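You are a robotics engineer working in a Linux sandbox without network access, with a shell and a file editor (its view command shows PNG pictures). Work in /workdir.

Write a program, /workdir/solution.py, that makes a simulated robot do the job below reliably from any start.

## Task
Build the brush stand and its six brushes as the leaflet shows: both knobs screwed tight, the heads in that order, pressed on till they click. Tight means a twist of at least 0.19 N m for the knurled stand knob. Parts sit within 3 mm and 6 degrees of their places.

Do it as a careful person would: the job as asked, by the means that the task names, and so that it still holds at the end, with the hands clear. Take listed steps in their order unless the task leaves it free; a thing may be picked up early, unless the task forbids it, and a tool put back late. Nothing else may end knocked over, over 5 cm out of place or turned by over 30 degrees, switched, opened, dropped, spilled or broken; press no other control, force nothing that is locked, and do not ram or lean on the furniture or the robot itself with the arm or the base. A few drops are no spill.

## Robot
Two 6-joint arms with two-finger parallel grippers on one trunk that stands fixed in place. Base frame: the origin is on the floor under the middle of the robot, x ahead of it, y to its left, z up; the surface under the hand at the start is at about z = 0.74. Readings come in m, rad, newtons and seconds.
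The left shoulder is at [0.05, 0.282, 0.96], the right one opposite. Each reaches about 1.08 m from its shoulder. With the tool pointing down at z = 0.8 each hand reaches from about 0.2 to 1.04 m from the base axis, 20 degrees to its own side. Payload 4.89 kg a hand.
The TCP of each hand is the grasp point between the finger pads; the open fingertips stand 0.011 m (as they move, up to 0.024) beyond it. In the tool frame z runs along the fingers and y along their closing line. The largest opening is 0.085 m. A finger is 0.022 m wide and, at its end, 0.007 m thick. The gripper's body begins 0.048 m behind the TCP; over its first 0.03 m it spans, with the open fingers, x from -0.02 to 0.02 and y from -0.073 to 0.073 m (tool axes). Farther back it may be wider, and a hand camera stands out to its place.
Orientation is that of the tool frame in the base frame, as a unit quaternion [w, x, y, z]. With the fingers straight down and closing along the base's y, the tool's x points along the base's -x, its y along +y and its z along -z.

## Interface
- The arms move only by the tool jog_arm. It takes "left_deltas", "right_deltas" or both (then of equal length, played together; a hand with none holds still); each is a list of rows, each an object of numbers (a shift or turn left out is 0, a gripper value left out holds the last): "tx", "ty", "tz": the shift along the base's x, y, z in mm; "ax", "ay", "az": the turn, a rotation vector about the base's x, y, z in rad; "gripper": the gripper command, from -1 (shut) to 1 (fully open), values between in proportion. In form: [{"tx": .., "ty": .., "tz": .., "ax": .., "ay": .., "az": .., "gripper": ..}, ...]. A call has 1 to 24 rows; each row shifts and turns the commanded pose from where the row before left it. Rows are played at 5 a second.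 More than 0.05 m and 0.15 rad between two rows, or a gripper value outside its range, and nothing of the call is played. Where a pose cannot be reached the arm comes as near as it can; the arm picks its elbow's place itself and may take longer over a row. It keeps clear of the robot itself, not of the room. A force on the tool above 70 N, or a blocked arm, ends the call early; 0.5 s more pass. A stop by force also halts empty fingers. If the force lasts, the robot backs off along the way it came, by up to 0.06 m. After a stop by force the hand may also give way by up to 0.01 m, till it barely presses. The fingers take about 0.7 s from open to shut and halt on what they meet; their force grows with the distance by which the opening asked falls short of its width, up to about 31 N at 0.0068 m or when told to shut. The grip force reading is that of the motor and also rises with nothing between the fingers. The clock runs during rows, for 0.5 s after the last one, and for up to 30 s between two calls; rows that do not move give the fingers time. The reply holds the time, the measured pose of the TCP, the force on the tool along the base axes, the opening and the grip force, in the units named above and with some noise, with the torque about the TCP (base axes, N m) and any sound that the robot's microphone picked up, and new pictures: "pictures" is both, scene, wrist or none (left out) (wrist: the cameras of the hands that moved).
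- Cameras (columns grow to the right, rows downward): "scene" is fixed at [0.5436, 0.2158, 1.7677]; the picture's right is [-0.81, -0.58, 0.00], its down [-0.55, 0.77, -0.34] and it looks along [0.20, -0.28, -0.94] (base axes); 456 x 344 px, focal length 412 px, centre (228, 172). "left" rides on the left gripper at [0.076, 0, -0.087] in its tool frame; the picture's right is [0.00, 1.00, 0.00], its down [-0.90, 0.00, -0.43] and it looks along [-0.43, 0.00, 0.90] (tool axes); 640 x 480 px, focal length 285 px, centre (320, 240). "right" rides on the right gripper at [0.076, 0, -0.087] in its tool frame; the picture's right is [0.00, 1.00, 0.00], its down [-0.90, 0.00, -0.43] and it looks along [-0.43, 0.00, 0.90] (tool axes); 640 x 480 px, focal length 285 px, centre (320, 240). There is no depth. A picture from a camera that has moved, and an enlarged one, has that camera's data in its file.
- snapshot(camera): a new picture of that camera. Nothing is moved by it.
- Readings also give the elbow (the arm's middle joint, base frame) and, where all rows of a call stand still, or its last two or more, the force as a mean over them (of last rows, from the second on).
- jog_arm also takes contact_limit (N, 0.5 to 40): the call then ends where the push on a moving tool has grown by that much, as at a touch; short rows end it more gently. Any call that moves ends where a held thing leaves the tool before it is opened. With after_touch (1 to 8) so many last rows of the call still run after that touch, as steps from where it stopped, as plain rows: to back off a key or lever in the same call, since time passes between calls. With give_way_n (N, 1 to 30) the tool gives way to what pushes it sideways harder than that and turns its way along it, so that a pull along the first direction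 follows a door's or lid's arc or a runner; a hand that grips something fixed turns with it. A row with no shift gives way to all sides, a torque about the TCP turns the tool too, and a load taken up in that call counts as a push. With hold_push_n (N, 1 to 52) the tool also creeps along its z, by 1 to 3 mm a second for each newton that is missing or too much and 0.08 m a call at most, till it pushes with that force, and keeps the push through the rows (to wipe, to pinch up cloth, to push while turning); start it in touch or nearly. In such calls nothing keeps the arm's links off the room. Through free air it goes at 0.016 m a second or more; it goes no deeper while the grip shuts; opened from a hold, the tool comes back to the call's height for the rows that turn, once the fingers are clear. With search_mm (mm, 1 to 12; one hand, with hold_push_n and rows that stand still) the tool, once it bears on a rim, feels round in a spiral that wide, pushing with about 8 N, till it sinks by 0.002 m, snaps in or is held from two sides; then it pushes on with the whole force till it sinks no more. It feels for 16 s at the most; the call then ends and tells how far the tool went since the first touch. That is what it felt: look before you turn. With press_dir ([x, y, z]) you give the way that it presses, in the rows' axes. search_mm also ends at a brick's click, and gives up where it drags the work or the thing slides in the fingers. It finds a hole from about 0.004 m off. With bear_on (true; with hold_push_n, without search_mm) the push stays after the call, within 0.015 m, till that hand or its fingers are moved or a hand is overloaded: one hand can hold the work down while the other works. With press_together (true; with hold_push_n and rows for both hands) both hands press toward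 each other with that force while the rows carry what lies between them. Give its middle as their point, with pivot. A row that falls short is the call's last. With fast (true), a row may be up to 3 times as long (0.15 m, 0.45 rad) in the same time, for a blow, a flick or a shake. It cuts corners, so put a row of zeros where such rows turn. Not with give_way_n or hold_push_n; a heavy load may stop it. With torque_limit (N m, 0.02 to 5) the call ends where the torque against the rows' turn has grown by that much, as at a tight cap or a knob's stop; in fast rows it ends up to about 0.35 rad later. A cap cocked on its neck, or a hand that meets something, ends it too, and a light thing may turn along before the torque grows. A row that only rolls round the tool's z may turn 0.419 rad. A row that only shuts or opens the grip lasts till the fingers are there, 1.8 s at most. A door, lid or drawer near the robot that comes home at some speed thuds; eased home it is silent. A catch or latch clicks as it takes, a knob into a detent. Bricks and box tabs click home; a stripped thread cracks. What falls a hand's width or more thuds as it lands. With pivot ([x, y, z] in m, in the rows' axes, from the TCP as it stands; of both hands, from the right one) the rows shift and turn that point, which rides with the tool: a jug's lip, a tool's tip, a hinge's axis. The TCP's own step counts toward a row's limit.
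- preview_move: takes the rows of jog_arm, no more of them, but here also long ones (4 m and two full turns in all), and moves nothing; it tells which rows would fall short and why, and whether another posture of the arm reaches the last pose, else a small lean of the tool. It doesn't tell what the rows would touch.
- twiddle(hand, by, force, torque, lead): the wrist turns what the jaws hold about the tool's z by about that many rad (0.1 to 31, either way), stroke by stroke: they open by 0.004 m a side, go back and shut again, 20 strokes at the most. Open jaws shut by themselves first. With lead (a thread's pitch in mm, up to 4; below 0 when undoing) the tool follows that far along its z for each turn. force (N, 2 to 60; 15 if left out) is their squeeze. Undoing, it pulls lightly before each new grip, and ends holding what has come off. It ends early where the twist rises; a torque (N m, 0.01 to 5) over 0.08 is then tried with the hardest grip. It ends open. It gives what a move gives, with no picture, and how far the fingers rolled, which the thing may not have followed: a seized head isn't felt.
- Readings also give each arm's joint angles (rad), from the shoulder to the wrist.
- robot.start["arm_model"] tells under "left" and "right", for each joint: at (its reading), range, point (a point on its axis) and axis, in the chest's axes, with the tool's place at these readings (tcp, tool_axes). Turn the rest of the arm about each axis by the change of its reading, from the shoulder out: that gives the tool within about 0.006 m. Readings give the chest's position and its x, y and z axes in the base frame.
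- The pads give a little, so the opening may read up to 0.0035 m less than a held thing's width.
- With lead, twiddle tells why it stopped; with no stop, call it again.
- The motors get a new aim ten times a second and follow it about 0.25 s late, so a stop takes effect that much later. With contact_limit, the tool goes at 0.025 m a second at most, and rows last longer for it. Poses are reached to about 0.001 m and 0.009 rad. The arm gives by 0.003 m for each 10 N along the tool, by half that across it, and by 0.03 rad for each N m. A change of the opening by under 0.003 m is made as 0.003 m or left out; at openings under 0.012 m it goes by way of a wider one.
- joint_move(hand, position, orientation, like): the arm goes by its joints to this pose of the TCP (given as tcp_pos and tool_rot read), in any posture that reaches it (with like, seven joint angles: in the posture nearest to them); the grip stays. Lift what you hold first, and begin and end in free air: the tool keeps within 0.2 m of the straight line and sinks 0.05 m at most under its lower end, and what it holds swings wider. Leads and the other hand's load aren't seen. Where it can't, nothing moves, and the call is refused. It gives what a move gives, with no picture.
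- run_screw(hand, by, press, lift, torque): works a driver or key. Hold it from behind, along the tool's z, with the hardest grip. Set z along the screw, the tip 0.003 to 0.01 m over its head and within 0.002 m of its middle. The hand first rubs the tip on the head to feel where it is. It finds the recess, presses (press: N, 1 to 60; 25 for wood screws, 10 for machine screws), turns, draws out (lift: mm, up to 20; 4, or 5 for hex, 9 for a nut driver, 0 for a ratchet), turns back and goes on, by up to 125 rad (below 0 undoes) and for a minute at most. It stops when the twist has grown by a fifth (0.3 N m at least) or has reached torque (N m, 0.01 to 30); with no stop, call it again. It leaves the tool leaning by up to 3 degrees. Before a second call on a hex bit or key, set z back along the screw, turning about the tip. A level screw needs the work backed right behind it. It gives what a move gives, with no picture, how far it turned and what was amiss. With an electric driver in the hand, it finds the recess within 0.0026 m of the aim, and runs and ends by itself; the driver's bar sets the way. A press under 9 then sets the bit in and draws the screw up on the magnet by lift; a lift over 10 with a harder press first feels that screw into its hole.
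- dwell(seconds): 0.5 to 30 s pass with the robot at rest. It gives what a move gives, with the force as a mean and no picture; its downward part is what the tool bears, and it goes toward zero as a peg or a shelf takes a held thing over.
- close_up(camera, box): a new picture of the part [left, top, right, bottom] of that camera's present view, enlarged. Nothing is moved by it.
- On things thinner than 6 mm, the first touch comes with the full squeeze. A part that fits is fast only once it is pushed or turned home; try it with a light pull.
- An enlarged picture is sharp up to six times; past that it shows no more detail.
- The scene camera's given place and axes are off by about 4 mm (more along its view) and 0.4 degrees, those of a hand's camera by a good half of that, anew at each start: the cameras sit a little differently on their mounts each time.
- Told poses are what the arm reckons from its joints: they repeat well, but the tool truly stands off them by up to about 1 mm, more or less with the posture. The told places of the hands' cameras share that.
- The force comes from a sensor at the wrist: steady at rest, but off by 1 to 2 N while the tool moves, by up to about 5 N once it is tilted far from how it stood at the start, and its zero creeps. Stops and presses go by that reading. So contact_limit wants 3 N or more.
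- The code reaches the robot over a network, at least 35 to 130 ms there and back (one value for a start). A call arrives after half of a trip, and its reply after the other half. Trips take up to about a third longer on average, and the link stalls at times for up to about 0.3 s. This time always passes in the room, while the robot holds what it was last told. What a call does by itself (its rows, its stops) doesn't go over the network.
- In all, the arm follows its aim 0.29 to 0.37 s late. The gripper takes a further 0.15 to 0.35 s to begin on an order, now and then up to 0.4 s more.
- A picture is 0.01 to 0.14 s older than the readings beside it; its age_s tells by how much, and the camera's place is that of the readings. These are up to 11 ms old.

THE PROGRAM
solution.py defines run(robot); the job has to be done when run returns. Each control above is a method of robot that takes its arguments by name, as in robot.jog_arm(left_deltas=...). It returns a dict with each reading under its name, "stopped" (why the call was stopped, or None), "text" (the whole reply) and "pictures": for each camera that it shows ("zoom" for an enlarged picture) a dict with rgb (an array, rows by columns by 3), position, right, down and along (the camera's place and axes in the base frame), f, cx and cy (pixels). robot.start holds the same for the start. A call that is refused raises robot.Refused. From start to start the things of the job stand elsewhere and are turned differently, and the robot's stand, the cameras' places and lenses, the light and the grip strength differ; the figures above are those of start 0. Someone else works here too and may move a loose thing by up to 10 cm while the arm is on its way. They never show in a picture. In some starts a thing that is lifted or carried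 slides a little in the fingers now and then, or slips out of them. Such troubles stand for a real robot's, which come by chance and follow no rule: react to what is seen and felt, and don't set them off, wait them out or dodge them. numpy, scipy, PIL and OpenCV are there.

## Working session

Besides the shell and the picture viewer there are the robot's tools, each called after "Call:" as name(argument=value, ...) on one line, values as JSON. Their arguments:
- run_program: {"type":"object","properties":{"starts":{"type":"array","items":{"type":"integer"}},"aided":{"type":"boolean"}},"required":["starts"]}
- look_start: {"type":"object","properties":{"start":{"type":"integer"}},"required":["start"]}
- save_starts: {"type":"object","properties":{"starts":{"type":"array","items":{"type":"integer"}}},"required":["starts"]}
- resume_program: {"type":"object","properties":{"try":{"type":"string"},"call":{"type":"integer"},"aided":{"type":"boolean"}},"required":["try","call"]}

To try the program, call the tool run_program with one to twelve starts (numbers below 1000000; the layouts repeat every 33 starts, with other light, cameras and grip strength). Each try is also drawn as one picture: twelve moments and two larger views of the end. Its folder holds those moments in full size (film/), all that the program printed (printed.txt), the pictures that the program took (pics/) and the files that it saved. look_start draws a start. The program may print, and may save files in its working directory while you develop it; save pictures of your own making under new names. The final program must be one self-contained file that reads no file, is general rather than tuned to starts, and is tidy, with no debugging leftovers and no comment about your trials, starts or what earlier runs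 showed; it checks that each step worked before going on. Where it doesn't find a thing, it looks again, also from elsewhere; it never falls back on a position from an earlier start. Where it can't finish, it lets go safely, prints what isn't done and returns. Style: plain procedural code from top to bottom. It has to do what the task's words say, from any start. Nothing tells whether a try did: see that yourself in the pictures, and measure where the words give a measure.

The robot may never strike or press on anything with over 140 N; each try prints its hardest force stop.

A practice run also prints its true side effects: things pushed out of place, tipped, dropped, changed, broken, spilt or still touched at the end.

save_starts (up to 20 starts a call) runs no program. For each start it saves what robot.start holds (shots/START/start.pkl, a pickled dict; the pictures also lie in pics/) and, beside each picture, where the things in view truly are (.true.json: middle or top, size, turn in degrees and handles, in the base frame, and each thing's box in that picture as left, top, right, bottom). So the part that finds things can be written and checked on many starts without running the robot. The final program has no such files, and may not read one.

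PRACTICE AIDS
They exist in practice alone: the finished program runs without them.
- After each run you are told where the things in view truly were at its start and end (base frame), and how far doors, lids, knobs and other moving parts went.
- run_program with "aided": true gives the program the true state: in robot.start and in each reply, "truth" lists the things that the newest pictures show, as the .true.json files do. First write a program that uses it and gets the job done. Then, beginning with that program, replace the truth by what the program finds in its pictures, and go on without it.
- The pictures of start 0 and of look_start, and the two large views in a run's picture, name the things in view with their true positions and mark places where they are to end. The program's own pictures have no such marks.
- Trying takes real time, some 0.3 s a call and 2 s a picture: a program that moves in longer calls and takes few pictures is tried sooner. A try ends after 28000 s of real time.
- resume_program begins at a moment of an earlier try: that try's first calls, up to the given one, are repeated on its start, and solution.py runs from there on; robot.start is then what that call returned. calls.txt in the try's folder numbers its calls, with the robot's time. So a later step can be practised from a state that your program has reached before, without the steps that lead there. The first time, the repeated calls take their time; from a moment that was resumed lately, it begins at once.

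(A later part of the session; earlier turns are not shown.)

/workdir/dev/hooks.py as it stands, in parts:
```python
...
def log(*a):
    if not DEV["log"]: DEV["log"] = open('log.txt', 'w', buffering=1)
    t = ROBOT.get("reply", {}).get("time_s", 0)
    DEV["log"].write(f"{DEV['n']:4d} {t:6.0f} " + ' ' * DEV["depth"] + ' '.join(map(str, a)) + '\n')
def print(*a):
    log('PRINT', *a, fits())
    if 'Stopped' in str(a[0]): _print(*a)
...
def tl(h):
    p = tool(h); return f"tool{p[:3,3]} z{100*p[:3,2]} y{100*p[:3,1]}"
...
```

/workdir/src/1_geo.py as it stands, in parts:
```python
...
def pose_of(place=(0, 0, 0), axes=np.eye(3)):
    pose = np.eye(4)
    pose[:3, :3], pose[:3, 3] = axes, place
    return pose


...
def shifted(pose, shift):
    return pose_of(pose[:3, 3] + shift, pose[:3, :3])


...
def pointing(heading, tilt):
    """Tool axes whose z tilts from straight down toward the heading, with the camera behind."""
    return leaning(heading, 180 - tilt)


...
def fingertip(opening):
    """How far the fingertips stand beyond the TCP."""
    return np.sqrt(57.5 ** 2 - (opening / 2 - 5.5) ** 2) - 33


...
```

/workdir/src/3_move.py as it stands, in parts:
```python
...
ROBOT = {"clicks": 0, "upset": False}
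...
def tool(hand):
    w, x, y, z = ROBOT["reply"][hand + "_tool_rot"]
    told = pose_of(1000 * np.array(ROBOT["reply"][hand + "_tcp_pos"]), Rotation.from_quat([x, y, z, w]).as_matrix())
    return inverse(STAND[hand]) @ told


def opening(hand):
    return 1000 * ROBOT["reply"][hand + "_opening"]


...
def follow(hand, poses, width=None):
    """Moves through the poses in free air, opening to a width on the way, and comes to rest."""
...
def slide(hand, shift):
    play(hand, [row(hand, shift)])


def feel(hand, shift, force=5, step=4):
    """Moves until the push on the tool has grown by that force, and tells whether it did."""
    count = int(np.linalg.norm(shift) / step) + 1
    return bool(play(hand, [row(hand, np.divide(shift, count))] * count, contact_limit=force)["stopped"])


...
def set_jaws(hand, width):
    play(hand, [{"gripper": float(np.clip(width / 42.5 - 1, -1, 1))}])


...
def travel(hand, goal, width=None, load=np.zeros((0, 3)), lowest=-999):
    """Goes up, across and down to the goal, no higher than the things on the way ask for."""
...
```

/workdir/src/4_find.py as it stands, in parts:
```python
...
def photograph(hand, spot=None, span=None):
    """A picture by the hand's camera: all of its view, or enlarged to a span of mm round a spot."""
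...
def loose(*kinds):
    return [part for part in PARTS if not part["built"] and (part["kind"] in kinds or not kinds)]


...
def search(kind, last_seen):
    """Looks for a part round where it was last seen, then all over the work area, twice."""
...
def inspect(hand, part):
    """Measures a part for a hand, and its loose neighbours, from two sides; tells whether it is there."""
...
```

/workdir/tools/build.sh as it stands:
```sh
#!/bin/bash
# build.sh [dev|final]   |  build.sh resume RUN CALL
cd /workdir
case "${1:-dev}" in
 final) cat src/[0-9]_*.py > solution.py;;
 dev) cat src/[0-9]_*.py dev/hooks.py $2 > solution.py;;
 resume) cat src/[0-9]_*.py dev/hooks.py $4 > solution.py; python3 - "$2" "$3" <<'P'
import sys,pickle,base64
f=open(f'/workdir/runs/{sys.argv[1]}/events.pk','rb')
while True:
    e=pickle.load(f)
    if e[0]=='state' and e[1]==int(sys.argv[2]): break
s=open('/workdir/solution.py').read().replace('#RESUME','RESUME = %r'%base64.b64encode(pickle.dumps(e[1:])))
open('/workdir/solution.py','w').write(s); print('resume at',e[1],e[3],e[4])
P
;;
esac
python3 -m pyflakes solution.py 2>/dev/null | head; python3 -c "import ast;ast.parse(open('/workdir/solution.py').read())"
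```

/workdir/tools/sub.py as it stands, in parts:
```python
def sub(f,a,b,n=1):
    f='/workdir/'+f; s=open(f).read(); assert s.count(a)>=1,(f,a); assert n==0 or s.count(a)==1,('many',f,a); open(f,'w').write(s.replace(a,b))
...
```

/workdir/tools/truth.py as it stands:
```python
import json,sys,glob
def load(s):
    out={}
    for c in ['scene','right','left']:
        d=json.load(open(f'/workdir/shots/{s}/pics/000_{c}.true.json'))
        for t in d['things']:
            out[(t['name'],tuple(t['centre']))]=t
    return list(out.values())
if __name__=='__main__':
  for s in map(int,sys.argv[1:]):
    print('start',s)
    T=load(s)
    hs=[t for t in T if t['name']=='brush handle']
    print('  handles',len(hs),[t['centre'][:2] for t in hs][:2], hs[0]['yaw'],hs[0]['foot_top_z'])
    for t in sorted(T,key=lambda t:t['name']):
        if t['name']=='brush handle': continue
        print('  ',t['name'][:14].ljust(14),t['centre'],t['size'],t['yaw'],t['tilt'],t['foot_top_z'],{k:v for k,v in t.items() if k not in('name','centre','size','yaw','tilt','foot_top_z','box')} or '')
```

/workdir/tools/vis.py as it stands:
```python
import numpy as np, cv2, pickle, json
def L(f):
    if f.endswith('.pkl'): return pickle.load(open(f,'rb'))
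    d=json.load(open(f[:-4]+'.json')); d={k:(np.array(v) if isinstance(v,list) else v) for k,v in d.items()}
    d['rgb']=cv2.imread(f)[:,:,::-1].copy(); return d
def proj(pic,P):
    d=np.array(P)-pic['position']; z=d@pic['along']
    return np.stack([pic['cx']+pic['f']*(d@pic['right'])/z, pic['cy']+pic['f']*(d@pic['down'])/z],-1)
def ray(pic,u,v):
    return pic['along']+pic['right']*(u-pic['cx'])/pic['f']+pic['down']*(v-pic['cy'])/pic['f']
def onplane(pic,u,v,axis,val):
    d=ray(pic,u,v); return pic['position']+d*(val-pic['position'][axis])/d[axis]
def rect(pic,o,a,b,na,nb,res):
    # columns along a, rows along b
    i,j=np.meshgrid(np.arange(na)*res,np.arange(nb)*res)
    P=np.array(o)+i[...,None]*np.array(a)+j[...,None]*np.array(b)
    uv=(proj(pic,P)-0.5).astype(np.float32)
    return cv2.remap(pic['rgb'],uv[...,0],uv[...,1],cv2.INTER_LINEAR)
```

```bash
cd /workdir; cat src/7_build.py dev/hooks.py; cat tools/ev.py tools/sum.py tools/sub.py
```

```text
# ---------------------------------------------------------------- Building

def nip(way, torque):
    """Gives the knob a short stroke with the full grip; tells whether the twist rose to that torque."""
    hand, start = way["hand"], tool(way["hand"])
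    set_jaws(hand, 0)
    rose = play(hand, [row(hand, rotation=-0.1 * Z)] * 6, torque_limit=torque)["stopped"]
    set_jaws(hand, way["held"] + 10)
    follow(hand, [start])
    return bool(rose)


def screw_tight(way):
    """Runs the held knob down its thread and tightens it; tells whether the twist rose as it should."""
    hand, slid = way["hand"], way["grip"][2, 3] - fingertip(way["held"]) - 5
    if slid > 3:
        set_jaws(hand, way["held"] + 10)
        slide(hand, -slid * Z)
    for _ in range(6):
        reason = call("twiddle", hand=hand, by=31, torque=TIGHT, lead=THREAD_PITCH)["stopped"] or ""
        if "nothing" in reason:
            return False
        if nip(way, TIGHT) or "rose to the torque" in reason:
            nip(way, 1.25 * TIGHT)
            return True
    return False


def click_on(way):
    """Presses the held head down until it clicks, taking a new grip if the fingers slide on it."""
    hand, clicks = way["hand"], way["clicks"]
    for _ in range(3):
        start = tool(hand)
        if ROBOT["clicks"] == clicks:
            feel(hand, (HEAD_SEAT - 8 - held_pose(way)[2, 3]) * Z, 24, 1)
        if ROBOT["clicks"] > clicks:
            return True
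        set_jaws(hand, way["held"] + 8)
        follow(hand, [start])
        set_jaws(hand, 0)
    return False


def in_place(part, target, high=2):
    off = part["pose"][:3, 3] - target[:3, 3]
    return np.hypot(*off[:2]) < 2.8 and -2 < off[2] < high and part["pose"][:3, 2] @ target[:3, 2] > np.cos(np.radians(5))


def sighted(hand, kind, target):
    """The target, moved to where the hand's camera finds the studs or the spigot that take the part."""
    under = "handle" if kind in HEADS else "post"
    holders = [part for part in PARTS if part["built"] and part["kind"] == under
               and (kind == "rail" or abs(part["pose"][1, 3] - target[1, 3]) < 10)]
    if kind == "knob":
        holders = [{"kind": "stud", "pose": target, "built": True, "score": 1}]
    if kind in ("post", "handle") or not all([inspect(hand, holder) for holder in holders]):
        return target
    tops = np.array([moved(holder["pose"], SHAPES[holder["kind"]]["size"] * Z) for holder in holders])
    swing = np.degrees(np.arctan2(tops[-1, 0] - tops[0, 0], tops[0, 1] - tops[-1, 1])) if kind == "rail" else 0
    return pose_of((*tops.mean(axis=0)[:2], target[2, 3]), turn(Z, swing))


def put_on(part, way, target):
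    """Brings a part to its place, makes it fast and lets go of it. One that already sits there is only made fast."""
    hand, kind, way["clicks"] = way["hand"], part["kind"], ROBOT["clicks"]
    if kind in HEADS + ["knob"] and in_place(part, target, 9):
        grasp(part, way)
    else:
        seat = sighted(hand, kind, target)
        take(part, way)
        placed = placing(kind, way, seat, obstacles(PARTS))
        if not placed:
            raise Setback(f"the {kind} cannot be brought to its place as it is held")
        lower_in(way, placed[0], *FITS[kind])
    fast = screw_tight(way) if kind == "knob" else click_on(way) if kind in HEADS else True
    let_go(way, fast, target[2, 3])


def fit(kind, target):
    """One attempt at fitting a part of that kind; tells whether it is in its place."""
    spot = target[:3, 3]
    there = [part for part in PARTS if part["built"] and part["kind"] == kind and np.linalg.norm(part["pose"][:3, 3] - spot) < 20]
    if not there and not loose(kind):
        search(kind, spot)
    part = min(there or loose(kind), key=lambda part: np.linalg.norm((place_of(part) - spot) * (3, 1, 0) + 300 * X)
               - 999 * in_place(part, target, 12))
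    hand = nearer_hand(spot)
    if not there:
        way = prepare(part, lambda hands: plan_fitting(part, target, hands))
        if not way and not get_at(part):
            raise Setback(f"the {kind} cannot be got at")
        if not way:
            return False
        hand = way["hand"]
        put_on(part, way, target)
    if not (part["built"] and (inspect(hand, part) or inspect(other(hand), part)) and in_place(part, target)):
        part.update(built=False, measured=None)
        raise Setback(f"the {kind} does not sit as it should")
    return True


def steps():
    """The leaflet's steps as (kind, place). The handles go in from the end that is farthest from their rack."""
    jobs = [("post", y, HOLE_FLOOR) for y in POST_HOLES] + [("rail", 0, RAIL_SEAT)] + [("knob", y, RAIL_TOP) for y in POST_HOLES[::-1]]
    jobs += [("handle", y, HOLE_FLOOR) for y in HANDLE_HOLES[::-1]] + [(kind, y, HEAD_SEAT) for kind, y in zip(HEADS, HANDLE_HOLES)]
    return [(kind, pose_of((0, y, z))) for kind, y, z in jobs]


def shut_in(part):
    """Whether the growing stand would put a part out of the hands' reach."""
    return not can_be_taken(part, [{"kind": kind, "pose": pose} for kind, pose in steps()
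                                   if part["kind"] in HEADS or kind in ("post", "rail")])


def clear_ahead():
    """Moves one of the parts that the stand would shut in; tells whether no more can be done."""
    for part in filter(shut_in, loose("knob", *HEADS)):
        measure(nearer_hand(place_of(part)), part)
        if shut_in(part) and get_at(part):
            return False
    return True


def get_to_know():
    """Finds the stand and the loose parts. A hand whose camera is dazzled is guided by the other's."""
    for hand in SIDE:
        if np.median(photograph(hand)["raw"]) > 250:
            EYES[hand] = other(hand)
    first = find_base()
    for hand in (first, other(first)):
        STAND[hand] = STAND[first]
        if EYES[hand] == hand and not (calibrate(hand) or calibrate(hand)):
            raise Setback(f"the {hand} camera cannot make out the base")
        survey(hand, HEADS + ["knob"], lambda: False)
    return True


def stand_clear():
    for hand in SIDE:
        park(hand)
    return True


def run(robot):
    ROBOT.update(controls=robot, reply=robot.start)
    left_to_do = steps()
    ready = persist(2, get_to_know)
    while ready and left_to_do:
        kind, target = left_to_do[0]
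        if kind in ("post", "handle") and not any(part["built"] and part["kind"] == kind for part in PARTS):
            persist(8, clear_ahead)
        ready = persist(10, fit, kind, target)
        if ready:
            left_to_do.pop(0)
    persist(5, stand_clear)
    if left_to_do:
        print("Stopped. Not done: " + ", ".join(kind for kind, _ in left_to_do))


# ======== DEV HOOKS
import pickle, time, traceback, base64
np.set_printoptions(precision=1, suppress=True, linewidth=190)
DEV = {"n": 0, "log": None, "ev": None, "depth": 0, "truth": [], "cpu": 0, "fits": []}
_print = print
def log(*a):
    if not DEV["log"]: DEV["log"] = open('log.txt', 'w', buffering=1)
    t = ROBOT.get("reply", {}).get("time_s", 0)
    DEV["log"].write(f"{DEV['n']:4d} {t:6.0f} " + ' ' * DEV["depth"] + ' '.join(map(str, a)) + '\n')
def print(*a):
    log('PRINT', *a, fits())
    if 'Stopped' in str(a[0]): _print(*a)
def event(*a):
    if not DEV["ev"]: DEV["ev"] = open('events.pk', 'wb')
    pickle.dump(a, DEV["ev"]); DEV["ev"].flush()
_call = call
def call(control, **k):
    DEV["n"] += 1
    r = _call(control, **k)
    if r.get("truth"): DEV["truth"] = r["truth"]
    t = r.get("text", "")
    for line in t.split('\n'):
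        if 'heard' in line or 'sound' in line: log('HEARD', line[:150])
    if r.get("stopped") and 'contact_limit' not in k and 'torque_limit' not in k or control == 'twiddle': log('STOP', control, str(r.get("stopped"))[:150], '|', t.split('\n')[0][:200] if control == 'twiddle' else '')
    elif r.get("stopped") and 'changed by as much' not in str(r["stopped"]) and 'torque grew' not in str(r["stopped"]): log('STOP', str(r["stopped"])[:150])
    return r
_photograph = photograph
def photograph(hand, *a):
    p = _photograph(hand, *a); p["n"] = DEV["n"]
    event("pic", DEV["n"], {k: p[k] for k in ('hand', 'f', 'opening', 'centre', 'told', 'holding')}, tool(hand))
    return p
def desc(kind, pose):
    a = pose[:3, 2]
    if kind == 'rail': return f"{pose[:3,3]} yaw{1000*pose[0,1]*np.sign(pose[1,1]):.1f} z{1000*a[:2]}"
    return f"{pose[:3,3]} h{np.degrees(np.arctan2(a[1], a[0])):.0f} l{np.degrees(np.arccos(np.clip(a[2],-1,1))):.1f}"
_refine = refine
def refine(kind, pose, pictures, spread, *a, **k):
    out = _refine(kind, pose, pictures, spread, *a, **k)
    import sys
    who = sys._getframe(1).f_code.co_name
    if who != 'recognise':
        event("refine", who, kind, pose, out[0], out[1], [p["n"] for p in pictures], spread, a, k)
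        if who != 'inspect': DEV["fits"].append(f"{out[1]:.2f}{out[0][:3, 3] - sys._getframe(1).f_locals.get('before', pose)[:3, 3]}{np.degrees(np.linalg.norm(out[0][:3, 2] - pose[:3, 2])):.1f}")
    return out
def traced(name, before=None, after=None):
    f = globals()[name]
    def g(*a, **k):
        if before:
            s = before(*a, **k)
            if s is not None: log(name, s)
        DEV["depth"] += 1; t0 = time.process_time()
        try: r = f(*a, **k)
        finally: DEV["depth"] -= 1
        if after:
            s = after(r, *a, **k)
            if s is not None: log(name, '->', s, f"cpu{time.process_time()-t0:.1f}" if time.process_time() - t0 > 3 else '')
        return r
    globals()[name] = g
def dway(w):
    if not w: return None
    g = inverse(w["grip"]); return f"{w['hand']} cost{w['cost']:.1f} tcp{g[:3,3]} tilt{np.degrees(np.arccos(np.clip(-g[2,2],-1,1))):.0f} held{w['held']:.1f} w{w['width']:.0f}"
def dparts(): 
    for p in loose("knob", *HEADS): log('  part', p['kind'], f"{p['score']:.2f}", desc(p['kind'], p['pose']))
def snap(kind, target):
    event("state", DEV["n"], pickle.dumps((PARTS, STAND, MOUNT, WHITE, HELD, (ROBOT["clicks"], EYES))), kind, target[1, 3])
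    return f"{kind} y{target[1,3]:.0f} ======"
def cal_after(r, h):
    event("cal", STAND, MOUNT, WHITE); return f"{h} {r} {STAND[h][:3,3]} {1000*STAND[h][1,0]:.1f} {MOUNT[h][:3,3]} {WHITE[h]}"
def tl(h):
    p = tool(h); return f"tool{p[:3,3]} z{100*p[:3,2]} y{100*p[:3,1]}"
traced('calibrate', None, cal_after)
traced('get_to_know', None, lambda r: dparts())
traced('fit', snap, lambda r, *a: r)
traced('inspect', None, lambda r, h, p: f"{h} {p['kind']} {r} {p['score']:.2f} {desc(p['kind'], p['pose'])}")
traced('plan_fitting', None, lambda r, p, t, hs: f"{list(hs)} {dway(r)}" if len(hs) == 1 or not r else None)
traced('plan_shifting', None, lambda r, p, hs: f"{p['kind']} {list(hs)} {dway(r)}")
traced('plan_pushing', None, lambda r, p: f"{p['kind']} {r and (r[0], r[1][:3,3], r[2])}")
traced('search', lambda k, s: f"{k} {s}", lambda r, k, s: [desc(k, p['pose']) for p in loose(k)])
traced('grasp', None, lambda r, p, w: f"{fits()} open{opening(w['hand']):.1f} {tl(w['hand'])}")
traced('sighted', None, lambda r, h, k, t: desc(k, r) if r is not t else None)
traced('press', None, lambda r, h, f: f"{desc(HELD[h]['part']['kind'], held_pose(HELD[h]))} F{np.array(ROBOT['reply'][h+'_wrist_force'])} open{opening(h):.1f}" if h in HELD else None)
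traced('click_on', None, lambda r, w: f"{r} {desc(w['part']['kind'], held_pose(w))} open{opening(w['hand']):.1f}")
traced('screw_tight', None, lambda r, w: f"{r} {tl(w['hand'])}")
traced('set_down', None, lambda r, w, p: f"{w['part']['kind']} {desc(w['part']['kind'], w['part']['pose'])} for {desc(w['part']['kind'], p)}")
traced('push', lambda p, h, pose, s: f"{p['kind']} {h} {s}")
def fits():
    s = ' '.join(DEV["fits"]); DEV["fits"].clear(); return s
_lag = look_at_grip
def look_at_grip(w):
    g = w["grip"]
    try: _lag(w)
    finally: log('grip', 'CHANGED' if w["grip"] is not g else '', fits(), desc(w['part']['kind'], held_pose(w)) if w["grip"] is not g else '')
_follow = follow
def follow(h, poses, *a):
    try: _follow(h, poses, *a)
    finally:
        e = poses[-1][:3, 3] - tool(h)[:3, 3]
        if np.linalg.norm(e) > 6: log('SHORT', h, e, tl(h), f"reach{reach(h, poses[-1]):.0f}")
traced('nip', None, lambda r, w, t: f'{r} {t:.2f}')
traced('recover', lambda: '')
traced('get_at', lambda p: p['kind'])
_run = run
RESUME = None
#RESUME
def run(robot):
    global get_to_know, steps
    try:
        if RESUME:
            n, blob, kind, y = pickle.loads(base64.b64decode(RESUME))
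            ROBOT.update(controls=robot); DEV["n"] = n; call("dwell", seconds=0.5); robot.start = ROBOT["reply"]
            P, S, M, W, H, c = pickle.loads(blob); PARTS[:] = P; STAND.update(S); MOUNT.update(M); WHITE.update(W); HELD.update(H); c = c if type(c) is tuple else (c, {}); ROBOT["clicks"] = c[0]; EYES.update(c[1])
            event("cal", STAND, MOUNT, WHITE)
            _steps, first = steps, [True]
            def steps():
                s = _steps()
                if first[0]:
                    first[0] = False
                    return s[[i for i, (k, t) in enumerate(s) if k == kind and abs(t[1, 3] - y) < 1][0]:]
                return s
            get_to_know = lambda: True
        _run(robot)
        log('END')
    except Exception:
        log(traceback.format_exc()); raise
import sys,glob,pickle,os
exec(open('/workdir/tools/off.py').read())
def events(run):
    f=open(f'/workdir/runs/{run}/events.pk','rb'); out=[]
    while True:
        try: out.append(pickle.load(f))
        except Exception: return out
class Run:
    def __init__(s,run):
        if not os.path.exists(f'/workdir/runs/{run}'): run=os.path.basename(sorted(glob.glob(f'/workdir/runs/{run}*'))[-1])
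        s.run=run; s.E=events(run); s.meta={e[1]:e for e in s.E if e[0]=='pic'}; s.ref=[e for e in s.E if e[0]=='refine']; s.use()
        fs=sorted((f for f in glob.glob(f'/workdir/runs/{run}/pics/*.png') if not os.path.basename(f).startswith('000')),key=lambda f:int(os.path.basename(f).split('_')[0])); s.files=dict(zip(sorted(s.meta)[::-1],fs[::-1])); assert len(fs)>=len(s.meta),(len(fs),len(s.meta))
    def use(s):
        c=[e for e in s.E if e[0]=='cal'][-1]; STAND.update(c[1]); MOUNT.update(c[2]); WHITE.update(c[3])
    def pic(s,n):
        f=[s.files[n]]
        p={'holding':any(e[1]=='look_at_grip' and n in e[6] for e in s.ref)}|s.meta[n][2]; p['raw']=cv2.imread(f[0])[:,:,::-1].astype(np.float32); p['n']=n; p['tool']=s.meta[n][3]; return develop(p)
    def state(s,n):
        e=[e for e in s.E if e[0]=='state' and e[1]<=n][-1]; P,S,M,W,H,c=pickle.loads(e[2]); PARTS[:]=P; return e[1:2]+e[3:]
    def show(s,n,which=-1,before=False):
        p=s.pic(n); R=[e for e in s.ref if n in e[6]]
        items=[(R[which][2],R[which][3 if before else 4])] if R else []
        im=draw(p,items); cv2.putText(im,f"{n} {R[which][1][:7]} {R[which][5]:.2f}" if R else str(n),(5,25),0,0.8,(0,0,255),2); return im
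def dway(w):
    if not w: return None
    g = inverse(w["grip"]); return f"{w['hand']} cost{w['cost']:.1f} tcp{g[:3,3]} tilt{np.degrees(np.arccos(np.clip(-g[2,2],-1,1))):.0f} held{w['held']:.1f} w{w['width']:.0f} {w['place'][:3,3] if 'place' in w else ''}"
def why(hand,part,fitting,top=12,depth=3.5):
    boxes=obstacles(others(part)); rows=[]
    for cost,crossing,held in crossings(part['kind'],fitting):
        pose=part['pose']@crossing; pose=shifted(pose,(depth-fingertip(held))*pose[:3,2])
        if pose[2,2]<-0.4 and abs(pose[2,1])<0.6:
            P=body_points(hand,pose,held+6); H=np.where(distances(P,boxes)<=1.5,P[:,2:]-boxes[:,5],999); i,j=np.unravel_index(H.argmin(),H.shape)
            rows.append((min(reachable(hand,pose,45)/5,H.min()),f"reach{reachable(hand,pose,45):.0f} room{H.min():.1f} z{pose[:3,2]} y{pose[:3,1]} at{crossing[:3,3]} held{held:.0f} pt{moved(inverse(pose),P[i])} box{boxes[j]}"))
    for r in sorted(rows,key=lambda r:-r[0])[:top]: print(r[1])
if __name__=='__main__':
    r=Run(sys.argv[1]); ims=[]
    for a in sys.argv[4:]:
        n,*m=a.split(':'); m=m[0] if m else ''
        ims.append(cv2.cvtColor(r.pic(int(n))['raw'].astype(np.uint8),cv2.COLOR_RGB2BGR) if m=='r' else r.show(int(n),int(m.strip('b') or -1),m.endswith('b')))
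    mont(ims,int(sys.argv[2]),float(sys.argv[3]))
import sys,glob,re,os
pat=sys.argv[1] if len(sys.argv)>1 else sorted(os.listdir('/workdir/runs'))[-1][:3]
for d in sorted(glob.glob(f'/workdir/runs/{pat}*')):
    if not os.path.exists(d+'/log.txt'): continue
    L=open(d+'/log.txt').read().split('\n'); out=[]; cur=None; last=None
    for l in L:
        m=re.match(r'\s*(\d+)\s+(\d+) +(.*)',l)
        if not m:
            if l.strip(): out.append('\n   !'+l[:150])
            continue
        n,t,s=m.groups()
        if s.startswith('fit ') and '======' in s:
            k=s.split(); name=k[1][:4]+re.search(r'y(-?\d+)',s).group(1)
            if name!=cur: out.append(f' {name}@{n}'); cur=name
            else: out.append(f'/{n}')
        elif s.startswith('press'): out.append('.')
        elif 'CHANGED' in s: out.append('{slid'+re.search(r'\[(.*?)\]',s).group(1).split()[-1]+'}')
        elif s.startswith('PRINT'):
            x=s[6:].replace('Setback: ','').replace('the ','')[:70]
            if x!=last: out.append(f'\n   #{n} {x}')
            last=x; continue
        elif s.startswith('set_down'): out.append(f'[down {s.split()[2][:4]}]')
        elif s.startswith('push '): out.append(f'[push {s.split()[1][:4]}@{n}]')
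        elif s.startswith('HEARD') and 'snap' not in s: out.append(f'<{s[13:]}@{n}>')
        elif s.startswith('SHORT'): out.append(f'<short@{n}>')
        elif s.startswith('click_on -> False') or s.startswith('screw_tight -> False'): out.append(f'<notfast@{n}>')
        elif s.startswith('calibrate -> ') and 'False' in s: out.append('<calfail>')
        elif s.startswith('END'): out.append(f' END {t}s')
    np_=sum(' part ' in l for l in L[:14])
    print(os.path.basename(d),f'found{np_}',''.join(out).replace('hand','h').replace('post','p'))
def sub(f,a,b,n=1):
    f='/workdir/'+f; s=open(f).read(); assert s.count(a)>=1,(f,a); assert n==0 or s.count(a)==1,('many',f,a); open(f,'w').write(s.replace(a,b))
def subfn(f,name,new):
    import re
    f='/workdir/'+f; s=open(f).read(); m=re.search(r'^def '+name+r'\(.*?(?=^\n\n|\Z)',s,re.S|re.M); assert m,name
    open(f,'w').write(s[:m.start()]+new.strip('\n')+'\n'+s[m.end():])
```

```bash
cd /workdir; awk '$1>=548 && $1<=660' runs/034_start37/log.txt | cut -c1-230; cat tools/off.py
```

```text
 548   1104   HEARD heard: snap
 548   1104  click_on -> True [ 0.7 66.5 80.3] h157 l1.3 open15.1 
 555   1116  inspect -> left blusher head True 0.78 [ 0.3 66.1 85.4] h20 l1.0 
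 555   1116 fit -> True cpu3.6
 555   1116 fit buffing head y22 ======
 560   1125  inspect -> right buffing head True 0.93 [  31.9 -412.7  -30.3] h-68 l81.2 
 560   1125  plan_fitting -> ['right'] right cost0.7 tcp[-19.    0.    8.2] tilt72 held15.8 w30 
 564   1134   inspect -> right handle True 0.89 [  0.3  21.5 -10.6] h105 l0.1 
 564   1134  sighted -> [ 0.2 21.7 85. ] h0 l0.0 
 569   1144  grasp -> 0.76[-0.  -0.2 -0. ]0.1 open16.6 tool[  34.1 -416.6   -9.7] z[ -6.2  14.7 -98.7] y[92.6 37.7 -0.2] 
 571   1145  grip  0.65[-0.6 -0.3  0.9]0.0 
 574   1153  grip  0.60[-0.  -0.3  0.4]0.0 
 577   1158  press -> [-0.  22.2 93.3] h-170 l0.8 F[-3.7  1.6  8.6] open15.8 
 579   1159  grip  0.62[ 0.  -0.9  2.5]0.0 
 582   1164  press -> [ 2.5 22.1 88.4] h-175 l0.8 F[-4.2  1.6  7.7] open15.8 
 583   1167   HEARD heard: snap
 583   1167  click_on -> True [ 2.2 22.1 81. ] h-170 l1.2 open15.8 
 591   1185  inspect -> right buffing head True 0.78 [-0.1 21.  86.6] h61 l7.0 
 591   1185 PRINT Setback: the buffing head does not sit as it should 
 591   1185 recover 
 591   1185 fit buffing head y22 ======
 591   1185  plan_fitting -> ['left', 'right'] None 
 595   1194  inspect -> right buffing head True 0.89 [-0.2 21.2 85.9] h61 l7.6 
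 595   1194  plan_fitting -> ['right'] None 
 595   1194  plan_fitting -> ['left'] None 
 595   1194  get_at buffing head
 595   1194   plan_shifting -> buffing head ['left', 'right'] right cost2.2 tcp[-14.3  -0.   51.7] tilt65 held29.1 w43 cpu16.4
 595   1194   plan_shifting -> buffing head ['right'] right cost2.2 tcp[-14.3  -0.   51.7] tilt65 held29.1 w43 cpu7.1
 600   1229   grasp -> 0.92[0.1 0.2 0. ]0.1 open29.2 tool[ -4.1  14.5 138.9] z[ 41.1  73.7 -53.7] y[-87.2  48.9   0.3] 
 602   1230   grip  0.79[-0.1  0.1 -0.3]0.0 
 603   1236 PRINT Setback: the right hand does not hold the buffing head 
 603   1236 recover 
 604   1241  HEARD heard: pop
 608   1247  set_down -> buffing head [-164.8   36.8    3.6] h90 l85.1 for [-165.    37.   -11.3] h90 l85.0 
 608   1247 fit buffing head y22 ======
 612   1253  inspect -> right buffing head True 0.78 [-163.5   39.9    6.4] h96 l104.7 
 612   1253  plan_fitting -> ['right'] right cost0.8 tcp[-15.6  -0.    7.1] tilt72 held15.8 w30 
 616   1260   inspect -> right handle False 0.00 [  0.3  21.5 -10.6] h105 l0.1 
 622   1272  grasp -> 0.64[ 0.6  0.1 -0. ]0.1 open15.8 tool[-164.6   51.1   23.2] z[  5.7 -54.1 -83.9] y[-99.4 -11.2   0.5] 
 624   1273  grip  0.70[0.1 0.  3.5]0.0 
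 627   1283  grip  0.78[-0.  -0.8  1.8]0.0 
 630   1289  press -> [-0.  21.9 64.8] h-130 l0.5 F[-3.8  1.3  2.1] open15.8 
 642   1310  click_on -> False [ 0.7 20.7 64.7] h-138 l0.6 open0.0 
 644   1312 PRINT Setback: the buffing head does not sit as it should 
 644   1312 recover 
 646   1317 fit buffing head y22 ======
 646   1317  plan_fitting -> ['left', 'right'] None 
 650   1326  inspect -> right buffing head False 0.00 [ 0.7 20.7 64.7] h-138 l0.6 
 650   1326  search buffing head [ 0.6 20.6 78.7]
import sys,glob,pickle; sys.path.insert(0,'/workdir/tools')
import numpy as np, cv2
from vis import L
from truth import load
for f in sorted(glob.glob('/workdir/src/[0-9]_*.py')): exec(compile(open(f).read(),f,'exec'))
np.set_printoptions(precision=2,suppress=True,linewidth=170)
def mk(raw,white,origin,opening=85):
    rgb=raw['rgb'].astype(np.float32)/np.float32(white)
    told=pose_of(np.array(raw['position'])*1000,Rotation.from_matrix(np.column_stack([raw['right'],raw['down'],raw['along']])).as_matrix())
    return dict(rgb=rgb,hsv=cv2.cvtColor(cv2.GaussianBlur(rgb,(0,0),0.8),cv2.COLOR_RGB2HSV),maps={},told=told,camera=shifted(told,-np.array(origin)),f=raw['f'],centre=np.array([raw['cx'],raw['cy']]),opening=opening)
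def draw(pic,items,scale=1):
    im=np.clip(pic['rgb'][:,:,::-1]*190,0,255).astype(np.uint8); im=cv2.resize(im,None,fx=scale,fy=scale)
    for kind,pose in items:
        pl=inverse(pic['camera'])@pose
        for c,p,n in outline(pic,kind,pl):
            for u in project(pic,moved(pl,p))*scale: cv2.circle(im,(int(u[0]*16-8),int(u[1]*16-8)),16,(0,255,0) if c in('gold','rose','copper','walnut','marble') else (0,0,255),-1,cv2.LINE_AA,4)
    return im
def mont(ims,cols,sc,out='/workdir/v/m.png'):
    ims=[cv2.resize(i,(int(640*sc),int(480*sc)),interpolation=cv2.INTER_AREA) for i in ims]
    while len(ims)%cols: ims.append(np.zeros_like(ims[0]))
    cv2.imwrite(out,np.vstack([np.hstack(ims[i:i+cols]) for i in range(0,len(ims),cols)]))
def y0of(s): return [t for t in load(s) if 'rail' in t['name']][0]['centre'][1]*1000
def whiteof(raws,origin):
    P=np.array([[x,y,0] for x in (-28,-20,-14,14,22) for y in np.linspace(-140,140,60)]); w=[]
    for r in raws:
        p=mk(r,1,origin); q=moved(inverse(p['camera']),P); q=q[in_view(p,q)]
        if len(q): w.append(sample(p['rgb'],project(p,q)))
    return np.percentile(np.vstack(w),70,axis=0)
def loadpics(run):
    P=pickle.load(open(f'/workdir/runs/{run}/pics.pk','rb'))
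    for p in P: p['raw']=p['raw'].astype(np.float32)
    return P
def bgr(p): return p['raw'][:,:,::-1].astype(np.uint8)
def loadrun(run):
    P,S,M,W=pickle.load(open(f'/workdir/runs/{run}/pics.pk','rb'))
    STAND.update(S); MOUNT.update(M); WHITE.update(W)
    return P
def dev(p):
    q={'holding':False}|p; q['raw']=p['raw'].astype(np.float32); return develop(q)
def topmap(parts,sc=0.8):
    im=np.full((int(520*sc),int(1080*sc),3),200,np.uint8); f=lambda x,y:(int((540-y)*sc),int((260-x)*sc))
    for b in FIXTURES:
        if b[4]: cv2.circle(im,f(*b[:2]),int(b[4]*sc),(60,110,160),-1)
        else: cv2.rectangle(im,f(b[0]-b[2],b[1]-b[3]),f(b[0]+b[2],b[1]+b[3]),(170,160,150) if b[5]==MAT else (255,255,255) if b[5]==0 else (110,160,200),-1)
    col={'pow':(40,60,100),'blu':(160,120,230),'buf':(0,0,0),'hig':(235,235,235),'ble':(160,40,110),'con':(140,140,0),'kno':(0,180,230),'han':(170,170,240),'pos':(80,100,190),'rai':(40,60,90)}
    for p in parts:
        m,r=beads(p['kind'])
        for z,q,rr in zip(m[:,2],moved(p['pose'],m),r): cv2.circle(im,f(*q[:2]),int(rr*sc),(0,200,255) if p['kind'] in HEADS and z<27 else col[p['kind'][:3]],-1)
    return im
def setup(run,parts):
    PARTS[:]=[{'kind':k,'pose':pose_of(p),'built':False,'score':1} for k,p in RACKED]
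    for p in parts:
        if any(q['kind']==p['kind'] and np.linalg.norm(q['pose'][:3,3]-p['pose'][:3,3])<25 for q in PARTS): continue
        PARTS.append({**p,'pose':levelled(p['kind'],p['pose']),'built':False,'score':1})
    y0=y0of(int(run.split('start')[1]))
    for h in SIDE: STAND[h]=pose_of((816,y0,778))
```

```bash
cd /workdir; python3 tools/ev.py 034_start37 3 0.6 562 564 573 579 589 591 593 595 602 ; grep -n "^ *60[0-4]\b" runs/034_start37/calls.txt | cut -c1-200; awk '$1>=577 && $1<=604' runs/034_start37/calls.txt | cut -c1-170 | head -40
```

```text
600:600 1229.0 s jog_arm
601:601 1230.3 s jog_arm
602:602 1230.4 s close_up
603:603 1235.5 s jog_arm
604:604 1241.0 s jog_arm
577 1158.0 s jog_arm
578 1158.9 s jog_arm
579 1159.0 s close_up
580 1160.3 s jog_arm
581 1162.4 s jog_arm
582 1163.9 s jog_arm
583 1167.0 s jog_arm
584 1167.8 s jog_arm
585 1169.5 s jog_arm
586 1170.8 s jog_arm
587 1176.7 s jog_arm
588 1176.8 s close_up
589 1182.5 s jog_arm
590 1184.8 s jog_arm
591 1185.0 s close_up
592 1191.0 s jog_arm
593 1191.1 s close_up
594 1194.5 s jog_arm
595 1194.6 s close_up
596 1223.0 s jog_arm
597 1223.2 s close_up
598 1224.5 s jog_arm
599 1227.5 s jog_arm
600 1229.0 s jog_arm
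601 1230.3 s jog_arm
602 1230.4 s close_up
603 1235.5 s jog_arm
604 1241.0 s jog_armTraceback (most recent call last):
  File "/workdir/tools/ev.py", line 39, in <module>
    ims.append(cv2.cvtColor(r.pic(int(n))['raw'].astype(np.uint8),cv2.COLOR_RGB2BGR) if m=='r' else r.show(int(n),int(m.strip('b') or -1),m.endswith('b')))
                                                                                                    ~~~~~~^^^^^^^^^^^^^^^^^^^^^^^^^^^^^^^^^^^^^^^^^^^^^^^^
  File "/workdir/tools/ev.py", line 21, in show
    p=s.pic(n); R=[e for e in s.ref if n in e[6]]
  File "/workdir/tools/ev.py", line 16, in pic
    f=[s.files[n]]
       ~~~~~~~^^^
KeyError: 573
```

```bash
cd /workdir; python3 tools/ev.py 034_start37 3 0.7 564 574 579 588 591 593 595 597 602
```

```text
(no output)
```

View /workdir/v/m.png

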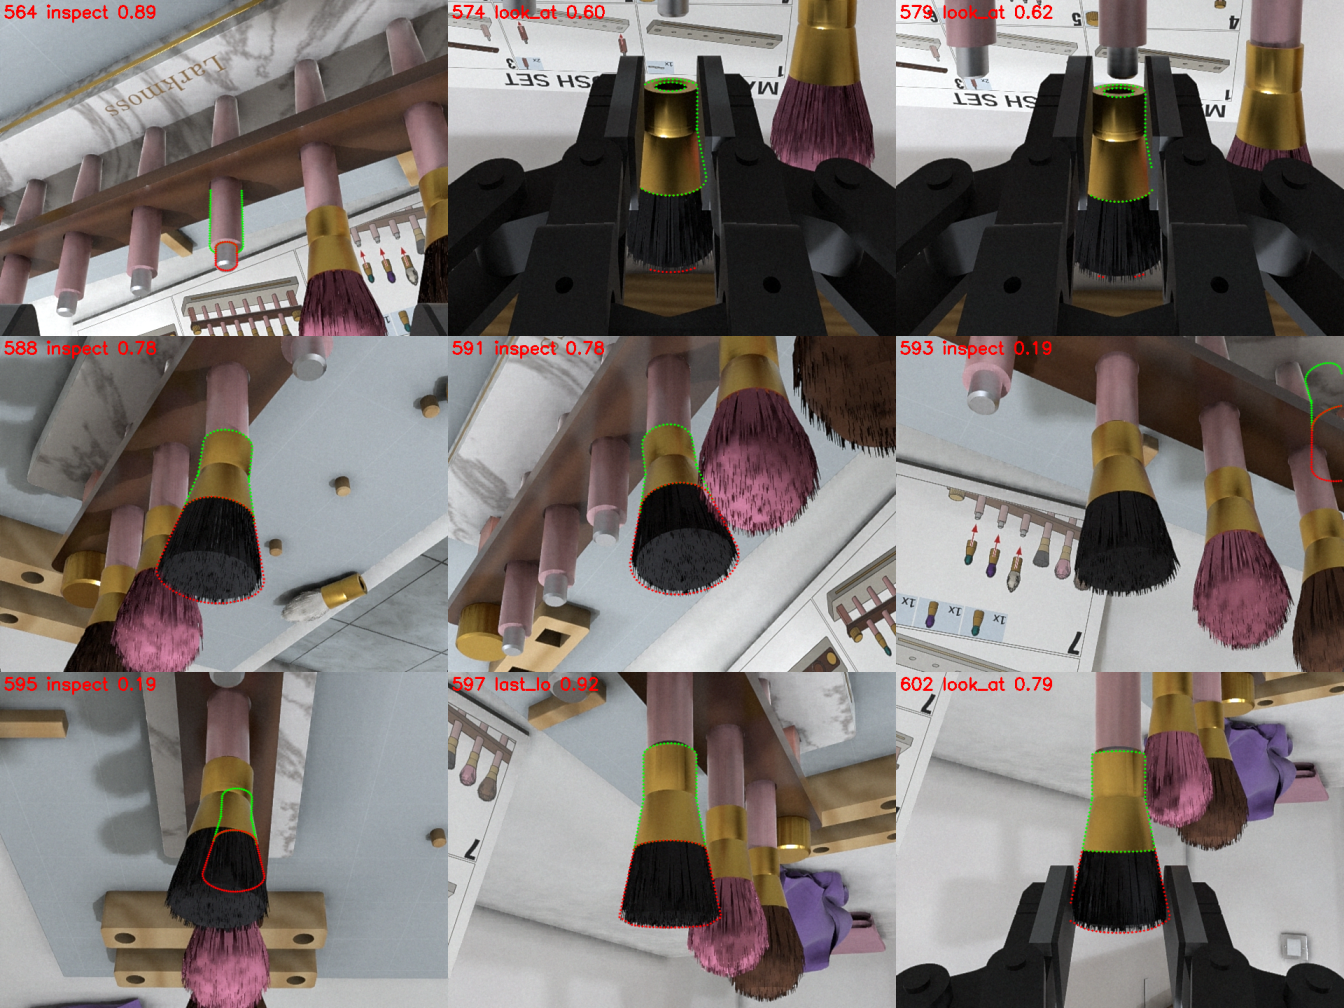

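```bash
cd /workdir; cat tools/heads.py; grep -h "inspect -> .* head True" runs/03[04]_start*/log.txt | awk '{print}' | python3 -c "
import sys,re,numpy as np,collections
D=collections.defaultdict(list)
for l in sys.stdin:
    m=re.search(r'-> \w+ (\w+) head True (\S+) \[(.*?)\] h(\S+) l(\S+)',l)
    p=np.array(m[3].split(),float)
    if p[2]>70: D[m[1]].append((float(m[5]),float(m[4]),p[2]))
for k,v in D.items():
    v=np.array(v); print(k,len(v),np.sort(v[:,0])[::-1][:12], 'z',np.percentile(v[:,2],[0,50,100]))
"; python3 tools/heads.py 034 | tail -40; ls runs/034_start37; head -c 1500 runs/034_start37/printed.txt
```

```text
import re,glob,sys,numpy as np
np.set_printoptions(precision=1,suppress=True,linewidth=200)
vec=lambda s:np.array(list(map(float,re.search(r'\[([-\d. e+]*)\]',s).group(1).split())))
rows=[]
for d in sorted(sum((glob.glob(f'/workdir/runs/{a}*') for a in sys.argv[1:]),[])):
    cur=None
    for l in open(d+'/log.txt'):
        s=l[12:].strip()
        if s.startswith('fit ') and '=====' in s: cur={'run':d.split('_start')[1],'n':int(l[:4]),'kind':s.split()[1][:4],'grip':[],'press':[]}
        if cur is None: continue
        if s.startswith('plan_fitting') and 'tcp' in s: cur['way']=s.split()[3][0]+re.search(r'tilt(\d+)',s).group(1); cur['tcp']=vec(s[s.index('tcp'):])
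        if s.startswith('sighted'): cur['seat']=vec(s)
        if s.startswith('grasp'): cur['grasp']=vec(s)
        if s.startswith('grip'): cur['grip'].append((float(re.search(r'(\d\.\d\d)\[',s).group(1)),vec(s),'CHANGED' in s))
        if s.startswith('press'): cur['press'].append(vec(s))
        if s.startswith('click_on'): cur['click']=vec(s); rows.append(cur)
for c in sorted(rows,key=lambda c:c['kind']):
    if 'seat' not in c: continue
    g=c['grip']; print(f"{c['run']:>3} {c['n']} {c['kind']} {c['way']} {c['tcp'][[0,2]]} take {g[0][0]:.2f} {g[0][1][2]:+.1f}{'*' if g[0][2] else ' '} mount {g[1][0]:.2f} {g[1][1][2]:+.1f}{'*' if g[1][2] else ' '} n{len(c['press'])} z{c['press'][-1][2]:.0f} {c['click']-c['seat']}")
powder 16 [1.  0.6 0.6 0.6 0.5 0.4 0.4 0.4 0.3 0.3 0.3 0.3] z [84.8 85.2 89.7]
blusher 15 [1.2 1.  0.8 0.7 0.6 0.6 0.5 0.4 0.4 0.3 0.3 0.2] z [84.6 85.1 85.7]
buffing 16 [7.6 7.  2.2 0.9 0.8 0.7 0.7 0.5 0.4 0.4 0.3 0.3] z [84.5 85.1 86.6]
highlighter 14 [1.  1.  0.8 0.7 0.5 0.5 0.4 0.4 0.3 0.3 0.3 0.3] z [84.8 85.5 85.9]
blending 13 [1.1 1.1 0.7 0.5 0.5 0.4 0.4 0.3 0.3 0.3 0.3 0.2] z [84.7 85.2 85.6]
concealer 13 [0.8 0.7 0.6 0.6 0.5 0.5 0.5 0.5 0.4 0.4 0.2 0.1] z [84.8 85.  85.4]
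calls.txt
events.pk
film
film.png
log.txt
pics
printed.txt
solution.py
Stopped. Not done: buffing head, highlighter head, blending head, concealer headTraceback (most recent call last):
  File "/workdir/tools/heads.py", line 14, in <module>
    if s.startswith('grip'): cur['grip'].append((float(re.search(r'(\d\.\d\d)\[',s).group(1)),vec(s),'CHANGED' in s))
                                                       ^^^^^^^^^^^^^^^^^^^^^^^^^^^^^^^^^^
AttributeError: 'NoneType' object has no attribute 'group'
```

```bash
cd /workdir; python3 - <<'E'
exec(open('tools/sub.py').read())
sub('tools/heads.py',"if s.startswith('grip'): cur","if s.startswith('grip') and re.search(r'(\d\.\d\d)\[',s): cur")
sub('tools/heads.py',"if 'seat' not in c: continue","if 'seat' not in c or len(c['grip'])<2: continue")
E
python3 tools/heads.py 030 034 | grep -E "buff|powd"
cat > solution.py <<'E'
def run(robot):
    robot.dwell(seconds=1)
    robot.snapshot(camera="scene")
E
```

```text
 14 561 buff r72 [-19.9   8.5] take 0.73 +1.2  mount 0.67 -0.1  n1 z89 [-0.4  0.1 -2.4]
 15 488 buff r72 [-19.    8.2] take 0.71 -0.5  mount 0.64 +0.1  n1 z90 [-0.2  0.6 -8.3]
 19 550 buff r72 [-18.    7.9] take 0.79 +1.7  mount 0.72 +0.6  n1 z90 [-0.4 -0.3 -2.1]
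 21 487 buff l72 [-19.    8.2] take 0.71 +1.0  mount 0.63 +1.3  n1 z90 [ 0.6 -0.8 -1.8]
 24 538 buff r72 [-18.    7.9] take 0.59 +0.9  mount 0.63 +0.8  n1 z90 [-0.1  0.3 -3. ]
  5 535 buff r72 [-18.    7.9] take 0.64 -0.2  mount 0.50 +0.2  n1 z91 [ 0.   0.3 -1.1]
  7 573 buff r72 [-19.    8.2] take 0.74 +1.5  mount 0.61 +2.2* n1 z92 [ 0.5  0.2 -2.1]
  9 522 buff r72 [-19.    8.2] take 0.62 +1.2  mount 0.56 +1.3  n1 z88 [-0.4  0.3 -1.8]
 35 514 buff r72 [-18.    7.9] take 0.68 +1.0  mount 0.52 -0.6  n1 z90 [-0.5  0.8 -5.1]
 37 555 buff r72 [-19.    8.2] take 0.65 +0.9  mount 0.60 +0.4  n2 z88 [ 2.   0.4 -4. ]
 39 492 buff l72 [-19.6   8.5] take 0.62 +4.8  mount 0.67 +2.4  n1 z89 [-0.1 -0.1 -3.3]
 41 562 buff r72 [-18.    7.9] take 0.55 +0.3  mount 0.57 -0.0  n4 z90 [-0.7  1.4 -2.7]
 46 668 buff r72 [-19.    8.2] take 0.69 +0.8  mount 0.51 +0.4  n1 z89 [ 0.   0.5 -4.8]
 59 589 buff r72 [-19.9   8.5] take 0.64 +1.5  mount 0.55 +0.6  n12 z91 [-2.2  1.  -2.9]
 65 572 buff r72 [-18.    7.9] take 0.78 +0.3  mount 0.74 -0.7  n1 z90 [ 0.2  0.7 -4.9]
 14 481 powd l72 [-18.    7.9] take 0.58 +0.5  mount 0.59 +0.3  n5 z89 [-1.3 -0.7 -3.3]
 15 414 powd r72 [-18.    7.9] take 0.70 -0.2  mount 0.57 -0.2  n1 z89 [ 0.   0.  -4.1]
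 19 492 powd r72 [-18.    7.9] take 0.74 +1.3  mount 0.67 +0.4  n1 z91 [-0.2  0.6 -1.7]
 21 406 powd l72 [-18.    7.9] take 0.71 +0.3  mount 0.64 +0.2  n1 z90 [-0.1  0.  -2.6]
 24 479 powd l72 [-19.    8.2] take 0.75 +1.2  mount 0.70 +1.6  n1 z90 [-0.2  0.3 -4.3]
  5 452 powd r72 [-17.8   8.2] take 0.62 -1.3  mount 0.52 -0.4  n2 z91 [ 1.8  0.3 -1.2]
  7 482 powd r72 [-19.    8.2] take 0.71 +1.2  mount 0.63 +1.5  n1 z89 [-0.3  0.7 -2.5]
  9 438 powd r72 [-19.    8.2] take 0.62 +0.5  mount 0.49 +1.1  n1 z88 [-0.7 -0.7 -2.2]
 35 436 powd r72 [-18.    7.9] take 0.54 +0.7  mount 0.44 +0.8  n1 z89 [-0.9  0.2 -4.8]
 37 486 powd r72 [-18.    7.9] take 0.64 +0.7  mount 0.55 +0.6  n1 z90 [ 0.   0.7 -4.9]
 39 415 powd l62 [-18.5  11.8] take 0.53 +1.1  mount 0.42 +1.4  n1 z89 [-0.1 -0.2 -4.8]
 41 478 powd l72 [-19.    8.2] take 0.71 +0.9  mount 0.67 +0.9  n1 z90 [-0.4 -0.8 -4. ]
 46 522 powd l72 [-18.    7.9] take 0.74 +0.6  mount 0.71 +1.0  n1 z90 [ 1.2 -0.1 -8.4]
 46 587 powd r72 [-18.    7.9] take 0.64 +0.5  mount 0.55 +0.7  n1 z88 [ 0.2  0.  -3.2]
 59 515 powd l72 [-18.    7.9] take 0.57 +0.4  mount 0.64 +0.6  n1 z91 [-0.3 -0.3 -5.5]
 65 511 powd r72 [-18.7   8.2] take 0.78 +0.7  mount 0.59 -0.5  n1 z89 [-0.4  0.8 -3.4]<stdin>:2: SyntaxWarning: invalid escape sequence '\d'
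```

Call:
resume_program(try="034_start37", call=591)

```text
start 37: the program ran to its end; ended at 1187 s after 2 calls; force stops 0; side effects: none; picture: runs/035_start37/film.png
truly, at the start (base frame, m): brush rail middle [0.921, -0.05, 0.772], turned -90.0 degrees; square stand post middle [0.886, -0.302, 0.794], turned -90.0 degrees; square stand post middle [0.886, -0.358, 0.794], turned -90.0 degrees; brush handle middle [0.766, 0.26, 0.81], turned -90.0 degrees; brush handle middle [0.766, 0.2, 0.81], turned -90.0 degrees; brush handle middle [0.826, 0.26, 0.81], turned -90.0 degrees; brush handle middle [0.826, 0.2, 0.81], turned -90.0 degrees; brush handle middle [0.886, 0.26, 0.81], turned -90.0 degrees; brush handle middle [0.886, 0.2, 0.81], turned -90.0 degrees; knurled stand knob middle [0.743, -0.199, 0.767], turned 119.0 degrees; knurled stand knob middle [0.825, -0.383, 0.767], turned 45.0 degrees; powder brush head middle [0.667, -0.306, 0.773], turned 128.0 degrees; blusher brush head middle [0.599, -0.078, 0.763], turned -155.0 degrees; buffing brush head middle [0.857, -0.486, 0.751], turned -158.0 degrees; highlighter brush head middle [0.632, 0.157, 0.769], turned 172.0 degrees; blending brush head middle [0.767, -0.385, 0.766], turned -177.0 degrees
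truly, at the end (base frame, m): brush rail middle [0.816, -0.051, 0.827], turned -90.0 degrees; square stand post middle [0.816, 0.105, 0.804], turned -93.0 degrees; square stand post middle [0.816, -0.205, 0.804], turned -92.0 degrees; brush handle middle [0.816, -0.116, 0.82], turned -94.0 degrees; brush handle middle [0.816, -0.16, 0.82], turned -92.0 degrees; brush handle middle [0.816, -0.028, 0.82], turned -79.0 degrees; brush handle middle [0.816, -0.072, 0.82], turned -90.0 degrees; brush handle middle [0.816, 0.06, 0.82], turned -96.0 degrees; brush handle middle [0.816, 0.016, 0.82], turned -95.0 degrees; knurled stand knob middle [0.816, -0.205, 0.84], turned 104.0 degrees; knurled stand knob middle [0.816, 0.105, 0.84], turned -35.0 degrees; powder brush head middle [0.816, 0.06, 0.898], turned -169.0 degrees; blusher brush head middle [0.816, 0.016, 0.894], turned -170.0 degrees; buffing brush head middle [0.817, -0.026, 0.889], turned -77.0 degrees; highlighter brush head middle [0.632, 0.157, 0.769], turned 172.0 degrees; blending brush head middle [0.767, -0.385, 0.766], turned -177.0 degrees
```

```bash
cd /workdir
cat > dev/x_reseat.py <<'E'

def fit(kind, target):
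    part = loose(kind)[0]; part["built"] = True
    hand = "right"
    def look():
        inspect(hand, part)
    for trial in range(2):
        pose = pose_of(target[:3, 3] + 2 * Z, pointing(0, 72)); pose = shifted(pose, (8 - fingertip(15.8)) * pose[:3, 2])
        travel(hand, shifted(pose, -40 * pose[:3, 2]), 26)
        follow(hand, [pose]); photograph(hand, target[:3, 3] + 15 * Z, 90)
        set_jaws(hand, 0); photograph(hand, target[:3, 3] + 15 * Z, 90)
        log('open', opening(hand), ROBOT['reply'][hand + '_wrist_force'])
        if trial:
            feel(hand, -14 * Z, 24, 1); photograph(hand, target[:3, 3] + 15 * Z, 90)
            log('open', opening(hand), ROBOT['reply'][hand + '_wrist_force'], tl(hand))
            slide(hand, np.clip(0.4 * ROBOT["reply"][hand + "_wrist_force"][2], 0, 7) * Z)
        set_jaws(hand, 26); photograph(hand, target[:3, 3] + 15 * Z, 90)
        follow(hand, [shifted(tool(hand), -40 * pose[:3, 2])])
        look()
    raise SystemExit
_run2 = run
def run(robot):
    try: _run2(robot)
    except SystemExit: pass
E
tools/build.sh resume 034_start37 591 dev/x_reseat.py
```

```text
resume at 591 buffing head 22.0
```

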